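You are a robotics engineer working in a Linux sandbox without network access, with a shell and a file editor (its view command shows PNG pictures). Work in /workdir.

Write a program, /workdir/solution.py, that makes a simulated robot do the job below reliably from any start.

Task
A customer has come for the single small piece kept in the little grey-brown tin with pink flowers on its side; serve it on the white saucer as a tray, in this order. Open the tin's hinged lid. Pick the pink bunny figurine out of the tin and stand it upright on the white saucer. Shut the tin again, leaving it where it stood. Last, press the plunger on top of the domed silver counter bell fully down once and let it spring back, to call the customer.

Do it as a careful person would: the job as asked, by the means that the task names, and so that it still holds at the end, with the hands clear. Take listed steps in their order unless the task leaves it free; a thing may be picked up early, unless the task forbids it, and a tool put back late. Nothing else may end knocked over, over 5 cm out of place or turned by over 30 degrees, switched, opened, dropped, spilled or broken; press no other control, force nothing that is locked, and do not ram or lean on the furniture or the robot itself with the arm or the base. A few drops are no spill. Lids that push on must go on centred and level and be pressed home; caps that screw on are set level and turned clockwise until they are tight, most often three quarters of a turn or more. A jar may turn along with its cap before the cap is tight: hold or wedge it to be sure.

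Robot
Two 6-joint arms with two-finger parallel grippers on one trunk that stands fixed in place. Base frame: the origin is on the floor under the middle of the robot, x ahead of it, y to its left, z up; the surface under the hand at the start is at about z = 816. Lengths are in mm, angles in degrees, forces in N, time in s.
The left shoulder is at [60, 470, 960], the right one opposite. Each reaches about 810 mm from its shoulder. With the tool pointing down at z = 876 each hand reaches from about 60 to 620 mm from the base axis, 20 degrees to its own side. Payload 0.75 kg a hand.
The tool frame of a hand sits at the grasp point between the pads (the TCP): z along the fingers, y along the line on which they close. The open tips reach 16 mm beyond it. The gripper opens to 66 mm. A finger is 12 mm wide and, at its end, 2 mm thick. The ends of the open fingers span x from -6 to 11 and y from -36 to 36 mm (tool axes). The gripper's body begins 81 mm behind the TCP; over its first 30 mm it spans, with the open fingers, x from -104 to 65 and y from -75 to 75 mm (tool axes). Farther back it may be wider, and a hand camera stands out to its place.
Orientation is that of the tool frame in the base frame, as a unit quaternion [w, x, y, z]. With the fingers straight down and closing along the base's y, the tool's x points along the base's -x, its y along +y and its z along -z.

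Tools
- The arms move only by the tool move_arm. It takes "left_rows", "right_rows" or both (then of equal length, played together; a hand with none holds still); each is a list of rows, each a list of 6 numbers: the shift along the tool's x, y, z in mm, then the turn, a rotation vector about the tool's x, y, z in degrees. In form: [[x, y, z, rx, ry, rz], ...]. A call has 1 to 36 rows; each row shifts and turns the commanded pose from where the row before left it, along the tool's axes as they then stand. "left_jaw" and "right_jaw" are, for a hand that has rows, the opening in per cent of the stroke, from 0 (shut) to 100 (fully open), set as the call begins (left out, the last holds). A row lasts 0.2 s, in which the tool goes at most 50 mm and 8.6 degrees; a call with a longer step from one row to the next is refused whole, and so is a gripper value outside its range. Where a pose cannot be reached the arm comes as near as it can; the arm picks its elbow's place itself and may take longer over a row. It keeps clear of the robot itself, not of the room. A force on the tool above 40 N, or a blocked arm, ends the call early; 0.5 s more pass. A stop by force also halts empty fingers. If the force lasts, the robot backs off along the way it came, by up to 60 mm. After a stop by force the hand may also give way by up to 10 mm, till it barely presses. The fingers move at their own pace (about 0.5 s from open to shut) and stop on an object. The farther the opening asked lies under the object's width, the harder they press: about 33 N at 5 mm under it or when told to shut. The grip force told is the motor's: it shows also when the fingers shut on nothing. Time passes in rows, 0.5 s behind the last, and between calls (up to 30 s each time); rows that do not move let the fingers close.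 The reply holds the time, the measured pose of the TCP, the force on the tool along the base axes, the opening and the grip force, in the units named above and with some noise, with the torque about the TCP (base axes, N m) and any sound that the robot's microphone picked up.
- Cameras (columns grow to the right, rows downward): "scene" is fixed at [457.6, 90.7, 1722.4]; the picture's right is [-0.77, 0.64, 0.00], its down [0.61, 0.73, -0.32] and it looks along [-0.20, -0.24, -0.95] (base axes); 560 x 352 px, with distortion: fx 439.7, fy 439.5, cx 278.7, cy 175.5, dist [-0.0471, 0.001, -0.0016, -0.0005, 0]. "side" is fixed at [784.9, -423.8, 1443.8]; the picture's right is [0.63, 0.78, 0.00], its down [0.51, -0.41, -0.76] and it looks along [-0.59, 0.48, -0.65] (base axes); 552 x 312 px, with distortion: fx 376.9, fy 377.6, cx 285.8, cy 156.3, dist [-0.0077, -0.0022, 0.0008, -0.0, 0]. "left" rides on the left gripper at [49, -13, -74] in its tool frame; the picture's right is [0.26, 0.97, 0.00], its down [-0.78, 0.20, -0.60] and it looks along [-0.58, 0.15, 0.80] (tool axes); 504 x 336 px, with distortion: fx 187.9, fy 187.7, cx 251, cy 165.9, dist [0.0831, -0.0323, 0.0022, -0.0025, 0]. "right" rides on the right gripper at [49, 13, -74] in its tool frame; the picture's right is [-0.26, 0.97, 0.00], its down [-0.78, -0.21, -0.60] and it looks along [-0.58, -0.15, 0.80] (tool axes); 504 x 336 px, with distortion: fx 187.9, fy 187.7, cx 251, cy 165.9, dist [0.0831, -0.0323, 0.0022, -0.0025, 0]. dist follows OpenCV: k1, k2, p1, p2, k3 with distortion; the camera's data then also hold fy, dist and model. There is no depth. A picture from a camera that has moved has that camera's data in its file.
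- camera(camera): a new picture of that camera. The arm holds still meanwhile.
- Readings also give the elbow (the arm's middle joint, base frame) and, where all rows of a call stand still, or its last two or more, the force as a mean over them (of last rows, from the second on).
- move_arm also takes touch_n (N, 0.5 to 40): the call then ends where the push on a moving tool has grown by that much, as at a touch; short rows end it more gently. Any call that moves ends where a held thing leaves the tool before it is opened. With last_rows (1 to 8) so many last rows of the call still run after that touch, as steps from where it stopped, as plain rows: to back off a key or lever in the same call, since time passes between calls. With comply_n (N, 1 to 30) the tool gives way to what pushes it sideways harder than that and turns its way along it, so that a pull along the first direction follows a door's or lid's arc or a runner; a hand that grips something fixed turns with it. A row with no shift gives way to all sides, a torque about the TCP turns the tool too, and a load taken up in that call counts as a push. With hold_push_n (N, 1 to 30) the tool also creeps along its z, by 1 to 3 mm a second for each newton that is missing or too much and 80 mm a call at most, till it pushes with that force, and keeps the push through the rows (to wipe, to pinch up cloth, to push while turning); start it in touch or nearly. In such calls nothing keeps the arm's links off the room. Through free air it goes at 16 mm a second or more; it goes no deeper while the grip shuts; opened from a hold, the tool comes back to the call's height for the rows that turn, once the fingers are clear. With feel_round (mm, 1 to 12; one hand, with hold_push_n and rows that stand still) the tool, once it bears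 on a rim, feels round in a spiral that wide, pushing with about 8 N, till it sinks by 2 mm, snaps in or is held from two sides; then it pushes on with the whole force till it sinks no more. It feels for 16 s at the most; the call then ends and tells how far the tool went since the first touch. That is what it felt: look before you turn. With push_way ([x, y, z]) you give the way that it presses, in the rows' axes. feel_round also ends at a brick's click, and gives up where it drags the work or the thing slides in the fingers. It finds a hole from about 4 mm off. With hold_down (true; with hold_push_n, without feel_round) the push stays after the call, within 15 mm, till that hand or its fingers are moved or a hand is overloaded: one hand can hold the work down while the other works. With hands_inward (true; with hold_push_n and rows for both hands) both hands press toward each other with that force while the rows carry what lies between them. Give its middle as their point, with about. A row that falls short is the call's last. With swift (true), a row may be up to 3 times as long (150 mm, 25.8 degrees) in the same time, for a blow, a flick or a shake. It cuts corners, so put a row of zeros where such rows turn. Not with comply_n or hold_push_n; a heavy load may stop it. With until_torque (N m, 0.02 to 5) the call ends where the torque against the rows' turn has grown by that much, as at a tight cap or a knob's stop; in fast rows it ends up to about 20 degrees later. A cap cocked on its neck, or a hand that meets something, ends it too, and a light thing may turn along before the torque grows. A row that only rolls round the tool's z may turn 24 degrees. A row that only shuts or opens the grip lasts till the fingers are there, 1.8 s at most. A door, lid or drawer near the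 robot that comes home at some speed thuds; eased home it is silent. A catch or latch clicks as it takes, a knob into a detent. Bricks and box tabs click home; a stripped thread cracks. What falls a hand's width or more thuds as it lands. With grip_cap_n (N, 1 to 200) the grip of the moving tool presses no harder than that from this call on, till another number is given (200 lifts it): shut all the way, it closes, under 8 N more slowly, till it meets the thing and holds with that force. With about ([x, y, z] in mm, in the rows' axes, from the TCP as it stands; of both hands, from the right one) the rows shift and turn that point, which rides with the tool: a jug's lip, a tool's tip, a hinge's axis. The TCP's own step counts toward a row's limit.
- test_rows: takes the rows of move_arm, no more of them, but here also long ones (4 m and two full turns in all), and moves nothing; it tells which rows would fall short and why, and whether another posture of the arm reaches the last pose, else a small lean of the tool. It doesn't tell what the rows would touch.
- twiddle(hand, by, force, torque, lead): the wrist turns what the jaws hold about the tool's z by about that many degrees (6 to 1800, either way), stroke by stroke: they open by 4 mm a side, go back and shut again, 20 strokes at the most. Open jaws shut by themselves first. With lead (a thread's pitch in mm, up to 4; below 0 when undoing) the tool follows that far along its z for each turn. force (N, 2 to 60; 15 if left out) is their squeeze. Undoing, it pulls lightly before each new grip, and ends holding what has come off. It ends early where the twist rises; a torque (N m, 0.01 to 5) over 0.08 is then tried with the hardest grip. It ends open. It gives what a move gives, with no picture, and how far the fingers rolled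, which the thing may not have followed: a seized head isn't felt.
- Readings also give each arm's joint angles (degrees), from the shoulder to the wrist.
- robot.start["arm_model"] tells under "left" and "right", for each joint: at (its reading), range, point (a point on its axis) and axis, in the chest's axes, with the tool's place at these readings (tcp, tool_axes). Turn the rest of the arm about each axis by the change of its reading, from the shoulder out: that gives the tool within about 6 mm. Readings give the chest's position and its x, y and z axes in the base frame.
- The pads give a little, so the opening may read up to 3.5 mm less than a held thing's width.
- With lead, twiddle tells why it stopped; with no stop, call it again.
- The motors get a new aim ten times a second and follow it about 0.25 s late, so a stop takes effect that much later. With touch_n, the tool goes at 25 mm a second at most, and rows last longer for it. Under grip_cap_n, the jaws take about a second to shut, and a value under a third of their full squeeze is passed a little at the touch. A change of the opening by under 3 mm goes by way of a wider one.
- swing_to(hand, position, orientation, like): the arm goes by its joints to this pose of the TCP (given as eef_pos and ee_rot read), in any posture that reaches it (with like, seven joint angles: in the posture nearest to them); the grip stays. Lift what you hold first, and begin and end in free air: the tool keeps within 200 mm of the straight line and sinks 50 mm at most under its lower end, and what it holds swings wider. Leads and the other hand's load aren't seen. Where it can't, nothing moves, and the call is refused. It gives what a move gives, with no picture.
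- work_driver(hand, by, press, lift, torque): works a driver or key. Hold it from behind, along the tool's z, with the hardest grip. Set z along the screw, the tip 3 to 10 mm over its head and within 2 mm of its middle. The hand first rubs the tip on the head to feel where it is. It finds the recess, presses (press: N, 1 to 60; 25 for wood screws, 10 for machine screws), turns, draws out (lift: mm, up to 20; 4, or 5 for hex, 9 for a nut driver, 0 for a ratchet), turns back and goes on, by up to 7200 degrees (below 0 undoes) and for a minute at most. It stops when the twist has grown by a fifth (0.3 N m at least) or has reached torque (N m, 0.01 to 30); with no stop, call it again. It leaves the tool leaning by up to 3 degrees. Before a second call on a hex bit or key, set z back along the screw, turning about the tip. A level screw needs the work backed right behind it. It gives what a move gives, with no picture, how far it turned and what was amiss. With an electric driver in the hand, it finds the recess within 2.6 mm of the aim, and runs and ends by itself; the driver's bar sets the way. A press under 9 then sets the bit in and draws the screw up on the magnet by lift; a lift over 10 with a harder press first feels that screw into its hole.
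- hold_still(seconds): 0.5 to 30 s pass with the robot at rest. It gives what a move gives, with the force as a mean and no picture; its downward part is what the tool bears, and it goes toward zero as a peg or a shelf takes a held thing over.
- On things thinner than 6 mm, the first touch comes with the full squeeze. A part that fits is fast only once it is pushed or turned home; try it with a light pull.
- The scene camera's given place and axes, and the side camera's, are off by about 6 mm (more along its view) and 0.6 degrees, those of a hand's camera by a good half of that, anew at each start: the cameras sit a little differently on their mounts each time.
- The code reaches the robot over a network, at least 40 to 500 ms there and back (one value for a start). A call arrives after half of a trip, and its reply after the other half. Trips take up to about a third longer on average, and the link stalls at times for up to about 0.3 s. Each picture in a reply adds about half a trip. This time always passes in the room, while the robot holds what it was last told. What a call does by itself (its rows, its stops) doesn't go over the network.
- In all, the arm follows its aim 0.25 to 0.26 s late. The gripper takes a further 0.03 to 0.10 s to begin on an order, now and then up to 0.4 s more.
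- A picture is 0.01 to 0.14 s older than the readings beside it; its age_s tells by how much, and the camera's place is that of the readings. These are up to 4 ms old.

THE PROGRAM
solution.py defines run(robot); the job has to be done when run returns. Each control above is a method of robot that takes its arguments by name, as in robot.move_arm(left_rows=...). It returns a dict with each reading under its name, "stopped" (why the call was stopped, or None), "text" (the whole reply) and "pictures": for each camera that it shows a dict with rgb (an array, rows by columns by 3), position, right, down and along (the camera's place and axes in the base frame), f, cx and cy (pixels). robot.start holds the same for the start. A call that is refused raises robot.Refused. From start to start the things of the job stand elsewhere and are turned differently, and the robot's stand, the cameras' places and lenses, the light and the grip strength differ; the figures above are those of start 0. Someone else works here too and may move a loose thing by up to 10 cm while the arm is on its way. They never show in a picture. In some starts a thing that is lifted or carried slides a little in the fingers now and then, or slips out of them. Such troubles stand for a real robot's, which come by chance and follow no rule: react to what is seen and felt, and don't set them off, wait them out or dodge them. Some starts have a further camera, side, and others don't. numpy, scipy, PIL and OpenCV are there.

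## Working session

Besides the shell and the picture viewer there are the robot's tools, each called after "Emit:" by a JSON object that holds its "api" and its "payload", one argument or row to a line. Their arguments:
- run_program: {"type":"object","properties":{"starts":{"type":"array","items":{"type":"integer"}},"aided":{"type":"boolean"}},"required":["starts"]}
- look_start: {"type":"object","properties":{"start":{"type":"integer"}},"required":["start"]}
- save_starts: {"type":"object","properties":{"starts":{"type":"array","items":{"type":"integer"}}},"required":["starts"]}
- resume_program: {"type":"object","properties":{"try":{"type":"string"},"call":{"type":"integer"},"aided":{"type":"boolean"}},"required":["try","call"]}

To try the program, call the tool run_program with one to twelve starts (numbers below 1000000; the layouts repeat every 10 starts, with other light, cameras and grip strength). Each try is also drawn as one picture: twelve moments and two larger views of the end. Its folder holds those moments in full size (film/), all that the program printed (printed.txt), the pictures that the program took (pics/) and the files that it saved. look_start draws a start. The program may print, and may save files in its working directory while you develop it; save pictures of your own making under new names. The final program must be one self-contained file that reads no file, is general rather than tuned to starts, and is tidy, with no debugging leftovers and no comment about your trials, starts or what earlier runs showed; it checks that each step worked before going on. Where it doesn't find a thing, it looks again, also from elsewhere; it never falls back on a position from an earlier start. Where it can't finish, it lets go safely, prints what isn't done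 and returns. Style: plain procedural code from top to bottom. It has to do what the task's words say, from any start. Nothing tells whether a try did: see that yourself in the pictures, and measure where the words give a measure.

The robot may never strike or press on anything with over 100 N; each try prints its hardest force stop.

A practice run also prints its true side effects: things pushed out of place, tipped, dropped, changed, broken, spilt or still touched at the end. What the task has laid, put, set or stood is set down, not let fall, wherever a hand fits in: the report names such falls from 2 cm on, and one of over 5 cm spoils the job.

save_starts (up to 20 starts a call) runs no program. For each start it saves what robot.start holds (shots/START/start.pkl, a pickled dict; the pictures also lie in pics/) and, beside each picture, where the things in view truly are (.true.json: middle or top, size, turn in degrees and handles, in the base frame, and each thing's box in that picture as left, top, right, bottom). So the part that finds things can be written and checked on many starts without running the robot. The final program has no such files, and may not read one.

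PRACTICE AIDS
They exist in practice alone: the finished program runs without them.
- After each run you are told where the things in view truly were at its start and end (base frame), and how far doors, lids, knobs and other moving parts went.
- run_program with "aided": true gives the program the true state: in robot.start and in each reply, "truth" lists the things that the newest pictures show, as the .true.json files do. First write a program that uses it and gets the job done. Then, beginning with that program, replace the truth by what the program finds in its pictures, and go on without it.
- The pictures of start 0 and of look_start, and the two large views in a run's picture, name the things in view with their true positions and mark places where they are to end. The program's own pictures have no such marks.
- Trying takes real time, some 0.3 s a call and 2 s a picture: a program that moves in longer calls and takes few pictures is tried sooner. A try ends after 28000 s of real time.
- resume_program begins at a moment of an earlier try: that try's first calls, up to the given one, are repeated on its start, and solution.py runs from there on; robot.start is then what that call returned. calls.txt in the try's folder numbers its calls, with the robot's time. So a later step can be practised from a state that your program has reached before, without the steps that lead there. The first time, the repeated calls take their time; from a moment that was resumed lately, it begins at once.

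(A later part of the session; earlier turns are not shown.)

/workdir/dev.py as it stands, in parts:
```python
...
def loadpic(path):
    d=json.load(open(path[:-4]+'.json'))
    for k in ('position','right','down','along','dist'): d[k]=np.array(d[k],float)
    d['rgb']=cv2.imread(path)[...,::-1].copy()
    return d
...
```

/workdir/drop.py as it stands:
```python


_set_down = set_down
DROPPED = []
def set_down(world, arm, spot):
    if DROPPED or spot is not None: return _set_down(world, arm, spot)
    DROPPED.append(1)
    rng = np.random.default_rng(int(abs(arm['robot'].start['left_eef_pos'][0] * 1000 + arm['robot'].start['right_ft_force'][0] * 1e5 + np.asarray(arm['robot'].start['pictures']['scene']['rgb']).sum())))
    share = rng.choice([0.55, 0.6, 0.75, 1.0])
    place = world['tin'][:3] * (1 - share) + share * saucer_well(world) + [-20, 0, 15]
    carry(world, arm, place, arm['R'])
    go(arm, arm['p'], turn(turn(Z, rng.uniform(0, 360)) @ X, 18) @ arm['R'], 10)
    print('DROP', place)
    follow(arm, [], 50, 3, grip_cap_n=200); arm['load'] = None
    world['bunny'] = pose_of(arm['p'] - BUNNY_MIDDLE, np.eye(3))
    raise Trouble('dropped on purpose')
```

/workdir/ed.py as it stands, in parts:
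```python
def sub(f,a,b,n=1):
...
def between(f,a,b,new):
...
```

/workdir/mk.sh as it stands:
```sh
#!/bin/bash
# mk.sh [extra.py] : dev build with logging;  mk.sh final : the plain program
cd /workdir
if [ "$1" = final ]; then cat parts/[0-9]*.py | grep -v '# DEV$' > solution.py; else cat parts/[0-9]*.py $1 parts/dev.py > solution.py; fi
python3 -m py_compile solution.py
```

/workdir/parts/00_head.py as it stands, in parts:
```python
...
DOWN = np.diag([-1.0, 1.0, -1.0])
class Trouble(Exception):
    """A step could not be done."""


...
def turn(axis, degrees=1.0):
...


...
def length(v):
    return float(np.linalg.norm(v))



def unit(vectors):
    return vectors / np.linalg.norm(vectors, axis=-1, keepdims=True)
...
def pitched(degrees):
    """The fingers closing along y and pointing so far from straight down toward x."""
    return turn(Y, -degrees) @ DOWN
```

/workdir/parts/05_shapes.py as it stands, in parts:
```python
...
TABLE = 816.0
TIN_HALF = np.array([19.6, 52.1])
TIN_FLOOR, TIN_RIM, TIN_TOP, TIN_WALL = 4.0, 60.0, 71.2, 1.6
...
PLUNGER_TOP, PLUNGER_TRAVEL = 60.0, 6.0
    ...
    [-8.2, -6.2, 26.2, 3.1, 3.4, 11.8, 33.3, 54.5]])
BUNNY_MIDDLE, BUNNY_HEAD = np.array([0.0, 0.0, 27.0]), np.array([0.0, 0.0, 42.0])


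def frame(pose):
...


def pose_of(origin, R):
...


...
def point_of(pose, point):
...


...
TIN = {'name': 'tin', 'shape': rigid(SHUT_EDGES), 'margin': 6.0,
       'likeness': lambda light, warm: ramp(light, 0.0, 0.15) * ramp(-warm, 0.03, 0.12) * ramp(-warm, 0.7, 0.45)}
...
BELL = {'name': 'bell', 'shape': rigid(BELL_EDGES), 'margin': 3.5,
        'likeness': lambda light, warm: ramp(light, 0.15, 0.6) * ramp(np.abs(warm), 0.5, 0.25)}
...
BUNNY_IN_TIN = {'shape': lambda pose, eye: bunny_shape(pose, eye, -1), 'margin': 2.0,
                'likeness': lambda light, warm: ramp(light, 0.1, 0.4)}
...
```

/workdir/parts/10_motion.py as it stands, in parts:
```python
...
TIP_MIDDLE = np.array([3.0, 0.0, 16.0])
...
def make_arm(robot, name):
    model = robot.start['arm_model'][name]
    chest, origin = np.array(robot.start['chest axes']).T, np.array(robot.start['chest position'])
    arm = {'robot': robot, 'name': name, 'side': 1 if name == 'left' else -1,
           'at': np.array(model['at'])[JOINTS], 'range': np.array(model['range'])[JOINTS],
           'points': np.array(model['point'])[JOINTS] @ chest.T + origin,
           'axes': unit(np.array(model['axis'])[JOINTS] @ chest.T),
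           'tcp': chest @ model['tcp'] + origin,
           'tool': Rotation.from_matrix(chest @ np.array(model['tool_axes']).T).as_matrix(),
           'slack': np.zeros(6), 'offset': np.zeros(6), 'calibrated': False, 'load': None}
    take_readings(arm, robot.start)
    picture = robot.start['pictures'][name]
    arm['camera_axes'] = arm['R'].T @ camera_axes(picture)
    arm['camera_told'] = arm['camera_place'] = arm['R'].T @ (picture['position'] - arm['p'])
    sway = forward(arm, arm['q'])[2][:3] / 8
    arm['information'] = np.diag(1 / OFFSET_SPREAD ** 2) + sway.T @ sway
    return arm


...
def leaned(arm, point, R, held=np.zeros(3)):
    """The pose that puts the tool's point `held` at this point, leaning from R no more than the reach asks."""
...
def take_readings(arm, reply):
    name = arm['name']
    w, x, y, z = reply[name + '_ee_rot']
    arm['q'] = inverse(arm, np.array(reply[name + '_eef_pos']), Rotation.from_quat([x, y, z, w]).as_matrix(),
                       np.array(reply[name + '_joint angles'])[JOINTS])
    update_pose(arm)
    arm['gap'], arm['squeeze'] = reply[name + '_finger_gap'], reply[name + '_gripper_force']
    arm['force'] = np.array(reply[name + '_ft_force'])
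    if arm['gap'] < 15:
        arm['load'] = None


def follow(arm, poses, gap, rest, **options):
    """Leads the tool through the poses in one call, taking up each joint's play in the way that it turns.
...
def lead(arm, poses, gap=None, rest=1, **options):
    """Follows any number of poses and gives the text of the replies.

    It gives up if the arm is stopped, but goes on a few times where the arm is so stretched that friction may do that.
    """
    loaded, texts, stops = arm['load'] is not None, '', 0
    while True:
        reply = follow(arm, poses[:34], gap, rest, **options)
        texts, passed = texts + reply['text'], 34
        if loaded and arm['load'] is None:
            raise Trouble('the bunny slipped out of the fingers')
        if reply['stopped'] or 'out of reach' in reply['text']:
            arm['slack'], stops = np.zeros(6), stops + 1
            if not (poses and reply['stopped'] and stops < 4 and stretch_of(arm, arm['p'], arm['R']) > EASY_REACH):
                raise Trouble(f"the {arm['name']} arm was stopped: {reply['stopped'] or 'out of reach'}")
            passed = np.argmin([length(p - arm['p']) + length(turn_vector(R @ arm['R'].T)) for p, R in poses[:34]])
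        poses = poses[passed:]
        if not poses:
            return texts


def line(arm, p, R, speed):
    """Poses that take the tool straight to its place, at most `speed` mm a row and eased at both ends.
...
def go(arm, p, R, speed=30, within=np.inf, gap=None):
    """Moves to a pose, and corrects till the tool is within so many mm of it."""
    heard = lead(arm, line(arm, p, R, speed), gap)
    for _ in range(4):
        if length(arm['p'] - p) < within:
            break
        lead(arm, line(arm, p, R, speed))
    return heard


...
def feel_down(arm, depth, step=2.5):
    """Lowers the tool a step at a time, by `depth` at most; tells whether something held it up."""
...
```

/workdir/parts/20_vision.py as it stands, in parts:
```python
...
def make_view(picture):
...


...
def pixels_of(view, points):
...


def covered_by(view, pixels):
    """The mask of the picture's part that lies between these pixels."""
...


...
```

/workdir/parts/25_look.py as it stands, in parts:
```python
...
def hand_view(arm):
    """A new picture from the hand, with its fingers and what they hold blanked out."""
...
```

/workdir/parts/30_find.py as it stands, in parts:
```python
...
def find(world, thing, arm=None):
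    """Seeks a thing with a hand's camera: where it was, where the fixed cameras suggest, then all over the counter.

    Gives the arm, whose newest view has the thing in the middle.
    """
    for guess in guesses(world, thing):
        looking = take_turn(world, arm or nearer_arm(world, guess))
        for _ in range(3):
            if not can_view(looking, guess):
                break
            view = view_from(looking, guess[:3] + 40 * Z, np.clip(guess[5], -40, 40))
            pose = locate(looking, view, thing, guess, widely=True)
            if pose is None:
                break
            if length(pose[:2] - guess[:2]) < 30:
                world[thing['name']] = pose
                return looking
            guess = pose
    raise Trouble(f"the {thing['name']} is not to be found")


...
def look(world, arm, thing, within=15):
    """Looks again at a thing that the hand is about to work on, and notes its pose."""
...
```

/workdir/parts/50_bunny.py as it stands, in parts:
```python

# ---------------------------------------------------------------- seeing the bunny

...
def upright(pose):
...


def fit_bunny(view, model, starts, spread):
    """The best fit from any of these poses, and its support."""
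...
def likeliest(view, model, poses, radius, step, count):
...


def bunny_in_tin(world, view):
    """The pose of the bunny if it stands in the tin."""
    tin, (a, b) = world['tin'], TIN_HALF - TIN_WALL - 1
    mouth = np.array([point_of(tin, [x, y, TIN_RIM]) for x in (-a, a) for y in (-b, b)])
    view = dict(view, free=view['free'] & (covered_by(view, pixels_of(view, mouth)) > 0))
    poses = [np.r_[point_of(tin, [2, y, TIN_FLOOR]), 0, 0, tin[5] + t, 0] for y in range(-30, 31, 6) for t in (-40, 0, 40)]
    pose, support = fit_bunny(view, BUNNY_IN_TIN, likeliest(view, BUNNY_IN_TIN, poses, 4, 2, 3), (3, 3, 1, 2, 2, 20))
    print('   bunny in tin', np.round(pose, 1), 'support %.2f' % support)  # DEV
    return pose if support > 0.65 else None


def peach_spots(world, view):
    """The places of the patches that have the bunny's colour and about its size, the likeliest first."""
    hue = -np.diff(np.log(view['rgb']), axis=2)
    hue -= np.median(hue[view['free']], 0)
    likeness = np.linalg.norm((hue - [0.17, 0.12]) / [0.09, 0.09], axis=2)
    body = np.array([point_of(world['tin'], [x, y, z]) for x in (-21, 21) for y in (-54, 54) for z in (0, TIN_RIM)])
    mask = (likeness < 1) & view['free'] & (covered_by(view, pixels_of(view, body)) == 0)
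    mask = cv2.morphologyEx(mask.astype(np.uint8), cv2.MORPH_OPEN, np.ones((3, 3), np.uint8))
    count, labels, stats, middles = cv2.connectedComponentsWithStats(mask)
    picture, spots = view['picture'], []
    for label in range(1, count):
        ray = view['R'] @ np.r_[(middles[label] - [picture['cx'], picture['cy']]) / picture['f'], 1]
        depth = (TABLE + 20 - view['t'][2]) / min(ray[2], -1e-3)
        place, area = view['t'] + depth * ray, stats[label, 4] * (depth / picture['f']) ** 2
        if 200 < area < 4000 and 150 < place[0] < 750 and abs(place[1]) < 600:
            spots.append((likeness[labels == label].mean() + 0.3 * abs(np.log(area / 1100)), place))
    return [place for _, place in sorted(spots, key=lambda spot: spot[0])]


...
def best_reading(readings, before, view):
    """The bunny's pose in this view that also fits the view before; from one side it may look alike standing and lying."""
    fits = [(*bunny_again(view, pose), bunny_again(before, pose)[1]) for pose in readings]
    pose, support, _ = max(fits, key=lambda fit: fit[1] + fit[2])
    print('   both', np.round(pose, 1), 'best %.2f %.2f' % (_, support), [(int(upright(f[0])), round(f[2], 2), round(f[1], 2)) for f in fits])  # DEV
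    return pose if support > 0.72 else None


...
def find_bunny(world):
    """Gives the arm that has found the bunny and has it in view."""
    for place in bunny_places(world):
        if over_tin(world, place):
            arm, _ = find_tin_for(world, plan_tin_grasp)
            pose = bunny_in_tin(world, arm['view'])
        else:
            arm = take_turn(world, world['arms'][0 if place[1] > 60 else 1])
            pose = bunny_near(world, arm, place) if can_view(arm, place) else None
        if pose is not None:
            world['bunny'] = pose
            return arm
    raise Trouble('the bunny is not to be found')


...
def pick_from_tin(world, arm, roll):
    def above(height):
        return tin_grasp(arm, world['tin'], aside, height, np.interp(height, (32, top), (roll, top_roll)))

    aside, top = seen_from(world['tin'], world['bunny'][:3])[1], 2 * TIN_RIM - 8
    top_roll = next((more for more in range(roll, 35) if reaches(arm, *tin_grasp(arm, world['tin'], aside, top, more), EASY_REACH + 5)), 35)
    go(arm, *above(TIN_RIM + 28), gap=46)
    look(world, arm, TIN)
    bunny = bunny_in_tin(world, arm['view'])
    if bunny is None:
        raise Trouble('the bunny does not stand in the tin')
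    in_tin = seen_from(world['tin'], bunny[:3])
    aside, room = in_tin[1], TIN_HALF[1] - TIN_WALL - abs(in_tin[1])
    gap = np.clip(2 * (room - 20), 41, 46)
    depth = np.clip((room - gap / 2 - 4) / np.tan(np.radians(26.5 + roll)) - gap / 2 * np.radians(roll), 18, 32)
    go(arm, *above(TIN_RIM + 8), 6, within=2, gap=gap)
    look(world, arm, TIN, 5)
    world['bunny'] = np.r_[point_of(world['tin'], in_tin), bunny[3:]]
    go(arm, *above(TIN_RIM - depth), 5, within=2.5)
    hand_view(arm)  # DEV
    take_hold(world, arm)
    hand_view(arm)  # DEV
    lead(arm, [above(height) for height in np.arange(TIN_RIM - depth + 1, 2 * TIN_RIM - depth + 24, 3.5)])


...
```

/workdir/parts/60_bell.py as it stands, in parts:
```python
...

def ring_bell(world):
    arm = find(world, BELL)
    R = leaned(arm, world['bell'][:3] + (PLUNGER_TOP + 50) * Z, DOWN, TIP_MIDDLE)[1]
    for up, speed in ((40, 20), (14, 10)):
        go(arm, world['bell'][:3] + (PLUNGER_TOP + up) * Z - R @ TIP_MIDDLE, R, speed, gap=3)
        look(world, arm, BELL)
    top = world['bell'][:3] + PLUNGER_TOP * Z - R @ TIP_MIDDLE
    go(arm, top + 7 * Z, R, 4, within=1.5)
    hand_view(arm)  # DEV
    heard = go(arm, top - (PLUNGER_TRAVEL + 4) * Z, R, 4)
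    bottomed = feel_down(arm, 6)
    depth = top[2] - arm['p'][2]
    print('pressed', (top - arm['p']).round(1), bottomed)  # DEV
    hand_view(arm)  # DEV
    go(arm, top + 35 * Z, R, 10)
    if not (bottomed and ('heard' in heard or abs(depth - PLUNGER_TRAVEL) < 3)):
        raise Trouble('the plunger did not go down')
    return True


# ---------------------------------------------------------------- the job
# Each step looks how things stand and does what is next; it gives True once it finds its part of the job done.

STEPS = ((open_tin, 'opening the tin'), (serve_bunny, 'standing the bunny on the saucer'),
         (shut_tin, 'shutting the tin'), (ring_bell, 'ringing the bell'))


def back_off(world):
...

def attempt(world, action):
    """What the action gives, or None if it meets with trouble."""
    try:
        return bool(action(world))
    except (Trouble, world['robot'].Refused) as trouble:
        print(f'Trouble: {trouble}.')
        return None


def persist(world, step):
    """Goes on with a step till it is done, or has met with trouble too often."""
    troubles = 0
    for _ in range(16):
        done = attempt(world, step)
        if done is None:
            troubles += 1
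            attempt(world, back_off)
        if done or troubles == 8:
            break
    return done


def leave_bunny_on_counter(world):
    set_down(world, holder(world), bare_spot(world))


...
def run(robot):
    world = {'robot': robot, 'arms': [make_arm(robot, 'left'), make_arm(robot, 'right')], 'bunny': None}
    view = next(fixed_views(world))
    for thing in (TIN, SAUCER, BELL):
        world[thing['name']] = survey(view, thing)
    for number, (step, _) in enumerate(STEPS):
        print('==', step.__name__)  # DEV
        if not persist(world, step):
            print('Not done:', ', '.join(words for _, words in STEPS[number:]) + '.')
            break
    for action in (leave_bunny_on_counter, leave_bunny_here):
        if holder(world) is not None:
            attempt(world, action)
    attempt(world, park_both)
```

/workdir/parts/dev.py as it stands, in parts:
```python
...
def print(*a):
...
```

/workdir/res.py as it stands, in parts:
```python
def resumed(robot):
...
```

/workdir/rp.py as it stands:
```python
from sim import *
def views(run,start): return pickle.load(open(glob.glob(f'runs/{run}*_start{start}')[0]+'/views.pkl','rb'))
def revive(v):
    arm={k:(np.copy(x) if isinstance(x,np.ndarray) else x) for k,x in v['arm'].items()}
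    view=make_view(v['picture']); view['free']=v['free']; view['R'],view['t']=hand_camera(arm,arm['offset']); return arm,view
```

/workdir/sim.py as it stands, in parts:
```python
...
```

```bash
cd /workdir && cat > ts1.py <<'EOF'
from rp import *
def spots(world, view):
    hue = -np.diff(np.log(view['rgb']), axis=2)
    hue -= np.median(hue[view['free']], 0)
    likeness = np.linalg.norm((hue - [0.17, 0.12]) / [0.09, 0.09], axis=2)
    body = np.array([point_of(world['tin'], [x, y, z]) for x in (-21, 21) for y in (-54, 54) for z in (0, TIN_RIM)])
    mask = (likeness < 1) & view['free'] & (covered_by(view, pixels_of(view, body)) == 0)
    mask = cv2.morphologyEx(mask.astype(np.uint8), cv2.MORPH_OPEN, np.ones((3, 3), np.uint8))
    count, labels, stats, middles = cv2.connectedComponentsWithStats(mask)
    picture=view['picture']
    for label in range(1, count):
        ray = view['R'] @ np.r_[(middles[label] - [picture['cx'], picture['cy']]) / picture['f'], 1]
        depth = (TABLE + 20 - view['t'][2]) / min(ray[2], -1e-3)
        place, area = view['t'] + depth * ray, stats[label, 4] * (depth / picture['f']) ** 2
        if 200 < area < 4000 and 150 < place[0] < 750 and abs(place[1]) < 600:
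            m=(labels==label); k=int(8*picture['f']/depth)*2+3
            ring=(cv2.dilate(m.astype(np.uint8),np.ones((2*k+1,2*k+1),np.uint8))>0)&~(cv2.dilate(m.astype(np.uint8),np.ones((k,k),np.uint8))>0)&view['free']
            L=view['tone'][...,0]
            yield place,area,np.median(L[m])-np.median(L[view['free']]),np.median(L[m])-np.median(L[ring]),np.median(hue[m],0)
for d in sorted(glob.glob('runs/016_*'))+['runs/017_start102']:
    V=pickle.load(open(d+'/views.pkl','rb'))
    for v in V:
        b=[f for f in v['fits'] if f[0]=='bunny']
        if len(b)<8 or v['n']>135: continue
        arm,view=revive(v); view['R'],view['t']=b[0][4],b[0][5]
        T=v['truth'].get('pink bunny figurine',{}).get('centre')
        for place,area,l,lr,h in spots(v['world'],view):
            real=T is not None and length(place[:2]-T[:2])<35
            if length(place[:2]-point_of(b[0][2],BUNNY_MIDDLE)[:2])<45: print(d[5:],v['n'],'REAL' if real else '    ',place[:2].round(),round(area),'%.2f %.2f'%(l,lr),h,'best %.2f'%max(f[6] for f in b))
EOF
python3 ts1.py
```

```text
016_start30 55 REAL [ 302. -206.] 1364 -0.01 -0.21 [0.16 0.11] best 0.96
016_start30 87 REAL [ 335. -222.] 1185 -0.01 -0.28 [0.16 0.11] best 0.99
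016_start30 89 REAL [ 335. -218.] 1251 -0.05 -0.34 [0.15 0.1 ] best 0.98
016_start33 60 REAL [ 334. -196.] 1560 0.03 -0.03 [0.15 0.09] best 0.89
016_start33 62 REAL [ 334. -203.] 1391 -0.10 -0.12 [0.15 0.1 ] best 0.89
016_start33 73 REAL [ 334. -194.] 1460 -0.01 -0.03 [0.15 0.1 ] best 0.90
016_start33 75 REAL [ 335. -202.] 1361 -0.11 -0.13 [0.15 0.1 ] best 0.91
016_start33 93 REAL [ 331. -183.] 1360 -0.01 -0.03 [0.16 0.1 ] best 0.94
016_start33 95 REAL [ 328. -189.] 1371 -0.06 -0.07 [0.15 0.11] best 0.93
016_start35 56 REAL [ 418. -231.] 1305 -0.04 -0.33 [0.15 0.09] best 0.94
016_start35 58 REAL [ 420. -235.] 1445 -0.07 -0.42 [0.15 0.1 ] best 0.94
016_start35 90 REAL [ 412. -226.] 1430 0.02 -0.25 [0.15 0.09] best 0.86
016_start35 92 REAL [ 415. -230.] 1418 0.00 -0.27 [0.15 0.1 ] best 0.93
016_start35 116 REAL [ 440. -236.] 1271 0.09 -0.23 [0.15 0.09] best 1.00
016_start35 118 REAL [ 441. -241.] 1332 0.12 -0.27 [0.15 0.1 ] best 0.93
016_start46 63 REAL [327.  56.] 1348 0.05 0.07 [0.15 0.11] best 0.93
016_start46 66 REAL [320.  55.] 1125 -0.03 0.01 [0.15 0.11] best 1.00
016_start46 87 REAL [ 351. -185.] 1084 0.02 -0.01 [0.15 0.1 ] best 0.98
016_start46 114 REAL [ 391. -276.] 1232 0.03 -0.23 [0.15 0.1 ] best 0.98
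017_start102 70      [657. 246.] 256 -0.56 -0.61 [0.1 0.1] best 0.87
017_start102 72      [674. 244.] 347 -0.60 -0.49 [0.1  0.13] best 1.00
```

```bash
cd /workdir && cat > ts2.py <<'EOF'
exec(open('ts1.py').read().split('for d in sorted')[0])
for d in sorted(glob.glob('runs/016_*'))+['runs/017_start102']:
    V=pickle.load(open(d+'/views.pkl','rb'))
    for f in sorted(glob.glob(d+'/pics/*_scene.png')+glob.glob(d+'/pics/*_side.png'))[:5]:
        view=make_view(loadpic(f))
        print(f[5:], [(p[:2].round().astype(int).tolist(),round(a),round(float(l),2)) for p,a,l,lr,h in spots(V[-1]['world'],view)])
EOF
python3 ts2.py | cut -c1-330
```

```text
016_start30/pics/000_scene.png [([399, 130], 208, 0.17)]
016_start30/pics/000_side.png []
016_start30/pics/004_scene.png [([422, 9], 238, -0.13), ([399, 130], 230, -0.02)]
016_start33/pics/000_scene.png []
016_start33/pics/000_side.png []
016_start33/pics/004_scene.png []
016_start35/pics/000_scene.png [([736, 264], 394, -0.57)]
016_start35/pics/000_side.png [([449, 190], 210, 0.01)]
016_start35/pics/004_scene.png [([735, 265], 450, -0.61)]
016_start46/pics/000_scene.png [([398, 218], 233, -0.15)]
016_start46/pics/000_side.png []
016_start46/pics/004_scene.png [([398, 218], 224, -0.13)]
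016_start46/pics/047_scene.png [([398, 218], 215, -0.13)]
017_start102/pics/000_scene.png [([435, -46], 1165, -0.45), ([691, 216], 1245, -0.48)]
017_start102/pics/000_side.png [([444, -65], 433, -1.24)]
017_start102/pics/004_scene.png [([435, -46], 1214, -0.33), ([691, 216], 1355, -0.58)]
017_start102/pics/080_scene.png [([435, -68], 220, -0.9), ([691, 215], 1295, -0.58)]
017_start102/pics/083_side.png [([476, 546], 272, -2.25), ([582, 429], 319, -2.08), ([589, 319], 351, -1.9)]
```

```bash
cd /workdir && cp -r parts old/parts3 && cat > e1.py <<'EOF'
from ed import *
sub('parts/00_head.py','''    """A step could not be done."""
''','''    """A step has gone wrong, but may be tried again."""


class Impasse(Trouble):
    """A step cannot be done at all."""
''')
sub('parts/00_head.py','''np.linalg.norm(v))



def''','''np.linalg.norm(v))


def''')

# sounds are kept with the arm
sub('parts/10_motion.py',"""    arm['force'] = np.array(reply[name + '_ft_force'])
""","""    arm['force'] = np.array(reply[name + '_ft_force'])
    arm['heard'] |= 'heard' in reply.get('text', '')
""")
sub('parts/10_motion.py',"'calibrated': False, 'load': None}","'calibrated': False, 'load': None, 'heard': False}")
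sub('parts/10_motion.py','''"""Follows any number of poses and gives the text of the replies.''','''"""Follows any number of poses.''')
sub('parts/10_motion.py',"loaded, texts, stops = arm['load'] is not None, '', 0","loaded, stops = arm['load'] is not None, 0")
sub('parts/10_motion.py',"""        reply = follow(arm, poses[:34], gap, rest, **options)
        texts, passed = texts + reply['text'], 34
""","""        reply, passed = follow(arm, poses[:34], gap, rest, **options), 34
""")
sub('parts/10_motion.py',"            return texts\n","            return\n")
sub('parts/10_motion.py',"    heard = lead(arm, line(arm, p, R, speed), gap)","    lead(arm, line(arm, p, R, speed), gap)")
sub('parts/10_motion.py',"""        lead(arm, line(arm, p, R, speed))
    return heard
""","""        lead(arm, line(arm, p, R, speed))
""")

sub('parts/30_find.py','''raise Trouble(f"the {thing['name']} is not to be found")''','''raise Impasse(f"the {thing['name']} is not to be found")''')

f='parts/50_bunny.py'
between(f,'def bunny_in_tin','def peach_spots','''def bunny_in_tin(tin, view, poses, spread):
    """The bunny's pose near the likeliest of these poses if it shows so through the tin's mouth."""
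    a, b = TIN_HALF - TIN_WALL - 1
    mouth = np.array([point_of(tin, [x, y, TIN_RIM]) for x in (-a, a) for y in (-b, b)])
    view = dict(view, free=view['free'] & (covered_by(view, pixels_of(view, mouth)) > 0))
    pose, support = fit_bunny(view, BUNNY_IN_TIN, likeliest(view, BUNNY_IN_TIN, poses, 4, 2, 3), spread)
    print('   bunny in tin', np.round(pose, 1), 'support %.2f' % support)  # DEV
    return pose if support > 0.65 else None


def standing_in_tin(tin, view):
    poses = [np.r_[point_of(tin, [2, y, TIN_FLOOR]), 0, 0, tin[5] + t, 0] for y in range(-30, 31, 6) for t in (-40, 0, 40)]
    return bunny_in_tin(tin, view, poses, (3, 3, 1, 2, 2, 20))


def lying_in_tin(world, arm):
    """The bunny's pose if it lies on the tin's floor, which shows only from above one of the tin's ends."""
    R = turn(Z, world['tin'][5] - 90 * arm['side']) @ pitched(15)
    go(arm, *leaned(arm, point_of(world['tin'], [0, 90 * arm['side'], 205]), R, arm['camera_place']))
    tin = look(world, arm, TIN, 30)
    lying = [frame(tin)[1] @ turn(X, way) @ turn(Z, roll) for way in (90, -90) for roll in range(0, 360, 45)]
    poses = [pose_of(point_of(tin, [0, y, TIN_FLOOR + 13]) - R @ BUNNY_MIDDLE, R) for R in lying for y in range(-21, 22, 7)]
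    return bunny_in_tin(tin, arm['view'], poses, (4, 4, 2.5, 8, 8, 25))


''')
sub(f,"""    hue = -np.diff(np.log(view['rgb']), axis=2)
    hue -= np.median(hue[view['free']], 0)
    likeness = np.linalg.norm((hue - [0.17, 0.12]) / [0.09, 0.09], axis=2)
""","""    colour = np.dstack([-np.diff(np.log(view['rgb']), axis=2), view['tone'][..., 0]])
    colour -= np.median(colour[view['free']], 0)
    likeness = np.linalg.norm((colour - BUNNY_COLOUR) / [0.09, 0.09, 0.5], axis=2)
""")
sub(f,"""        if 200 < area < 4000 and 150 < place[0] < 750 and abs(place[1]) < 600:
""","""        if 300 < area < 4000 and min(length((place - world[name][:3])[:2]) for name in ('tin', 'saucer')) < 250:
""")
sub(f,'''"""The places of the patches that have the bunny's colour and about its size, the likeliest first."""''','''"""The patches near the tin or the saucer that have the bunny's colour and about its size, the likeliest first."""''')
sub(f,"""            pose = bunny_in_tin(world, arm['view'])
        else:""","""            pose = standing_in_tin(world['tin'], arm['view'])
            if pose is None and lying_in_tin(world, arm) is not None:
                raise Impasse('the bunny lies on the floor of the tin, where the fingers do not fit round it')
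        else:""")
sub(f,"raise Trouble('the bunny is not to be found')","raise Impasse('the bunny is not to be found')")
sub(f,"""    look(world, arm, TIN)
    bunny = bunny_in_tin(world, arm['view'])
""","""    bunny = standing_in_tin(look(world, arm, TIN), arm['view'])
""")
sub(f,"""    pose, support, _ = max(fits, key=lambda fit: fit[1] + fit[2])
    print('   both', np.round(pose, 1), 'best %.2f %.2f' % (_, support), [(int(upright(f[0])), round(f[2], 2), round(f[1], 2)) for f in fits])  # DEV
    return pose if support > 0.72 else None
""","""    pose, support, support_before = max(fits, key=lambda fit: fit[1] + fit[2])
    print('   both', np.round(pose, 1), 'best %.2f %.2f' % (support_before, support), [(int(upright(f[0])), round(f[2], 2), round(f[1], 2)) for f in fits])  # DEV
    return pose if min(support, support_before) > 0.72 else None
""")
sub('parts/05_shapes.py',"""np.array([0.0, 0.0, 42.0])
""","""np.array([0.0, 0.0, 42.0])
BUNNY_COLOUR = np.array([0.16, 0.11, 0.05])         # against the counter: log red over green, green over blue, brightness
""")

f='parts/60_bell.py'
between(f,'def ring_bell','# ------------','''def ring_bell(world):
    """Presses the plunger; once the bell has sounded it is not pressed again, whatever goes wrong after that."""
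    if world['rung']:
        return True
    arm = find(world, BELL)
    R = leaned(arm, world['bell'][:3] + (PLUNGER_TOP + 50) * Z, DOWN, TIP_MIDDLE)[1]
    for up, speed in ((40, 20), (14, 10)):
        go(arm, world['bell'][:3] + (PLUNGER_TOP + up) * Z - R @ TIP_MIDDLE, R, speed, gap=3)
        look(world, arm, BELL)
    top = world['bell'][:3] + PLUNGER_TOP * Z - R @ TIP_MIDDLE
    go(arm, top + 7 * Z, R, 4, within=1.5)
    hand_view(arm)  # DEV
    arm['heard'] = False
    try:
        go(arm, top - (PLUNGER_TRAVEL + 4) * Z, R, 4)
        world['rung'] = feel_down(arm, 6) and abs(top[2] - arm['p'][2] - PLUNGER_TRAVEL) < 3
        print('pressed', (top - arm['p']).round(1), world['rung'], arm['heard'])  # DEV
    finally:
        world['rung'] |= arm['heard']
    hand_view(arm)  # DEV
    go(arm, top + 35 * Z, R, 10)
    if not world['rung']:
        raise Trouble('the plunger did not go down')
    return True


''')
between(f,'def attempt','def leave_bunny_on_counter','''def attempt(world, action):
    try:
        action(world)
    except (Trouble, world['robot'].Refused) as trouble:
        print(f'Trouble: {trouble}.')


def persist(world, step):
    """Goes on with a step till it is done, cannot be done, or has gone wrong too often; tells whether it is done."""
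    troubles = 0
    for _ in range(16):
        try:
            if step(world):
                return True
        except (Trouble, world['robot'].Refused) as trouble:
            print(f'Trouble: {trouble}.')
            attempt(world, back_off)
            troubles += 1
            if troubles == 8 or isinstance(trouble, Impasse):
                break
    return False


''')
sub(f,"'bunny': None}","'bunny': None, 'rung': False}")
EOF
cat ed.py; python3 e1.py && ./mk.sh && grep -h "both" runs/016*/log.txt runs/017*/log.txt | sed 's/\[(.*//' | awk '{print $(NF-1), $NF}' | sort | uniq -c | head -30; sed -n '/def ring_bell/,/^def back_off/p' parts/60_bell.py | tail -12; grep -rh "heard" runs/017_start100/log.txt | cut -c1-200
```

```text
def sub(f,a,b,n=1):
    s=open('parts/'+f).read(); assert s.count(a)>=1,(f,a); open('parts/'+f,'w').write(s.replace(a,b) if n==0 else s.replace(a,b,n))
def between(f,a,b,new):
    s=open('parts/'+f).read(); i=s.index(a); j=s.index(b,i) if b else len(s); open('parts/'+f,'w').write(s[:i]+new+s[j:])
        raise Trouble('the plunger did not go down')
    return True


# ---------------------------------------------------------------- the job
# Each step looks how things stand and does what is next; it gives True once it finds its part of the job done.

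STEPS = ((open_tin, 'opening the tin'), (serve_bunny, 'standing the bunny on the saucer'),
         (shut_tin, 'shutting the tin'), (ring_bell, 'ringing the bell'))


def back_off(world):
68 r t222 12 [384.8 -45.5 903.8] F [ 7.  4. 10.] gap 50.0 0.1  ['heard: thud']
82 l t260 9 [383.5 114.8 886.3] F [ 7. -5. 16.] gap 3.3 0.1  ['heard: click']Traceback (most recent call last):
  File "/workdir/e1.py", line 2, in <module>
    sub('parts/00_head.py','''    """A step could not be done."""
    ~~~^^^^^^^^^^^^^^^^^^^^^^^^^^^^^^^^^^^^^^^^^^^^^^^^^^^^^^^^^^
    ''','''    """A step has gone wrong, but may be tried again."""
    ^^^^^^^^^^^^^^^^^^^^^^^^^^^^^^^^^^^^^^^^^^^^^^^^^^^^^^^^^^^^^^^
    ...<3 lines>...
        """A step cannot be done at all."""
        ^^^^^^^^^^^^^^^^^^^^^^^^^^^^^^^^^^^
    ''')
    ^^^^
  File "/workdir/ed.py", line 2, in sub
    s=open('parts/'+f).read(); assert s.count(a)>=1,(f,a); open('parts/'+f,'w').write(s.replace(a,b) if n==0 else s.replace(a,b,n))
      ~~~~^^^^^^^^^^^^
FileNotFoundError: [Errno 2] No such file or directory: 'parts/parts/00_head.py'
```

```bash
cd /workdir && sed -i "s#'parts/#'#g; s#'heard' in reply.get#'click' in reply.get#; s#\['heard'\]#['clicked']#g; s#'heard': False#'clicked': False#" e1.py && python3 e1.py && ./mk.sh && grep -h "both" runs/016*/log.txt runs/017*/log.txt | sed 's/\[(.*//' | awk '{print $(NF-1), $NF}' | sort | uniq -c | head -30; grep -n "clicked" parts/*.py | cut -c1-140
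```

```text
     25 0. ]
      1 0.68 0.65
      1 0.74 0.47
      1 0.87 0.88
      1 0.89 0.79
      1 0.90 0.70
      1 0.91 1.00
      3 0.92 1.00
      3 0.94 1.00
      1 0.95 1.00
      3 0.96 1.00
parts/10_motion.py:27:           'slack': np.zeros(6), 'offset': np.zeros(6), 'calibrated': False, 'load': None, 'clicked': False}
parts/10_motion.py:110:    arm['clicked'] |= 'click' in reply.get('text', '')
parts/60_bell.py:17:    arm['clicked'] = False
parts/60_bell.py:21:        print('pressed', (top - arm['p']).round(1), world['rung'], arm['clicked'])  # DEV
parts/60_bell.py:23:        world['rung'] |= arm['clicked']
```

```bash
cd /workdir && cat > ex9.py <<'EOF'

def run(robot):
    world = resumed(robot)
    world['rung'] = False
    print('done', persist(world, serve_bunny))
    attempt(world, park_both)
EOF
./mk.sh "res.py ex9.py"
```

```text
(no output)
```

Emit:
{"api": "resume_program", "payload": {
  "try": "017_start102",
  "call": 60
}}

```text
start 102: the program ran to its end; ended at 178 s after 12 calls; force stops 0; side effects: pink bunny tipped; pink bunny was dropped, not set down; pink bunny figurine was let fall 8 cm into its place; picture: runs/028_start102/film.png
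truly, at the start (base frame, mm): floral tin lid middle [420.0, -50.0, 884.0], turned to -0.0 degrees (shut 0.0, open 100.0); saucer middle [337.0, -232.0, 826.0], turned 149.0 degrees; bell plunger middle [380.0, 120.0, 873.0], slid to -0.0 (shut 0.0, open 6.0); counter bell middle [380.0, 120.0, 839.0], turned -90.0 degrees; floral tin middle [419.0, -50.0, 846.0], turned -90.0 degrees; piggy bank middle [618.0, 104.0, 874.0], turned -70.0 degrees; tag drawer middle [397.0, 42.0, 706.0], slid to 0.0 (shut 0.0, open 340.0); dip dish middle [580.0, -70.0, 831.0], turned -90.0 degrees; rubber price stamp middle [540.0, -190.0, 855.0], turned -90.0 degrees; pad of price tickets middle [555.0, -300.0, 821.0], turned -90.0 degrees; coin middle [685.0, -20.0, 817.0], turned -90.0 degrees; coin middle [672.0, -85.0, 817.0], turned 50.0 degrees; coin middle [700.0, -55.0, 817.0], turned -20.0 degrees
truly, at the end (base frame, mm): floral tin lid middle [450.0, -38.0, 896.0], turned to 90.2 degrees (shut 0.0, open 100.0); pink bunny figurine middle [419.0, -28.0, 832.0], turned -166.0 degrees; saucer middle [337.0, -232.0, 826.0], turned 149.0 degrees; bell plunger middle [380.0, 120.0, 873.0], slid to -0.0 (shut 0.0, open 6.0); ink pad middle [544.0, -445.0, 823.0], turned -90.0 degrees; sponge middle [560.0, -570.0, 832.0]; cloth drawer middle [397.0, -562.0, 706.0], slid to 0.0 (shut 0.0, open 340.0); pad of price tickets middle [555.0, -300.0, 821.0], turned -90.0 degrees; ink pad lid middle [616.0, -445.0, 819.0], turned to 180.0 degrees (shut 0.0, open 180.0); counter bell middle [380.0, 120.0, 839.0], turned -90.0 degrees
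truly, parts that move: floral tin lid turns from 0 (shut) to 100 (open) degrees: -0 at the start, -0 to 90.2 on the way, 90.2 at the end; bell plunger slides from 0 (shut) to 6 (open) mm: -0 at the start, -0 to -0 on the way, -0 at the end; tag drawer slides from 0 (shut) to 340 (open) mm: 0 at the start, 0 to 0 on the way, 0 at the end; cloth drawer slides from 0 (shut) to 340 (open) mm: 0 at the start, 0 to 0 on the way, 0 at the end; ink pad lid turns from 0 (shut) to 180 (open) degrees: 180 at the start, 180 to 180 on the way, 180 at the end
7 Trouble: the bunny lies on the floor of the tin, where the fingers do not fit round it.
```

```bash
cd /workdir && cat runs/028_start102/log.txt | grep -v 'miss' | cut -c1-160; ./mk.sh drop.py
```

```text
1 PIC left
2 PIC right
3 PIC scene
4 r t152 3 [378.6 -58.6 979.5] F [10. 20.  2.] gap 65.8 0.2  
5 PIC right
   seen tin [410.3 -29.5 816.2   0.1   0.1   3.3  89.8] support 0.99 offset [ 1.2  1.2 -0.8 -1.8  1.   1. ]
   bunny in tin [409.5 -45.8 820.2  -0.1   0.2  39.7   0. ] support 0.50
6 r t164 31 [427.7 -54.1 975.1] F [-18. -16.  -6.] gap 65.8 0.1  
7 PIC right
   seen tin [418.  -32.9 815.4   0.   -0.1   2.6  89.7] support 0.94 offset [ 1.2  0.9 -0.7 -1.7  1.1  1. ]
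   bunny in tin [418.6 -48.  831.9 -86.7  -7.  -34.6   0. ] support 0.87
Trouble: the bunny lies on the floor of the tin, where the fingers do not fit round it.
8 l t167 4 [ 265.7  480.9 1057.5] F [ 1. -1.  0.] gap 66.0 0.2  
9 l t168 1 [ 265.7  480.9 1057.6] F [ 0. -1. -0.] gap 66.0 0.0  
10 r t170 4 [428.4 -53.8 975.2] F [-9. -8. -2.] gap 65.8 0.1  
11 r t170 1 [428.5 -53.8 975.2] F [-8. -7. -1.] gap 65.8 0.1  
done False
12 r t178 32 [ 265.4 -480.6 1057.1] F [6. 0. 1.] gap 65.8 0.1  
```

```bash
cd /workdir && cat > e2.py <<'EOF'
from ed import *
f='50_bunny.py'
old=open('old/parts3/'+f).read()
between(f,'def bunny_in_tin','def peach_spots',old[old.index('def bunny_in_tin'):old.index('def peach_spots')])
sub(f,"""            pose = standing_in_tin(world['tin'], arm['view'])
            if pose is None and lying_in_tin(world, arm) is not None:
                raise Impasse('the bunny lies on the floor of the tin, where the fingers do not fit round it')
""","""            pose = bunny_in_tin(world, arm['view'])
""")
sub(f,"""    bunny = standing_in_tin(look(world, arm, TIN), arm['view'])
""","""    look(world, arm, TIN)
    bunny = bunny_in_tin(world, arm['view'])
""")
sub(f,"raise Impasse('the bunny is not to be found')","raise Impasse('the bunny does not stand in the tin, and is not to be seen on the counter or the saucer')")
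EOF
python3 e2.py && ./mk.sh drop.py
```

```text
(no output)
```

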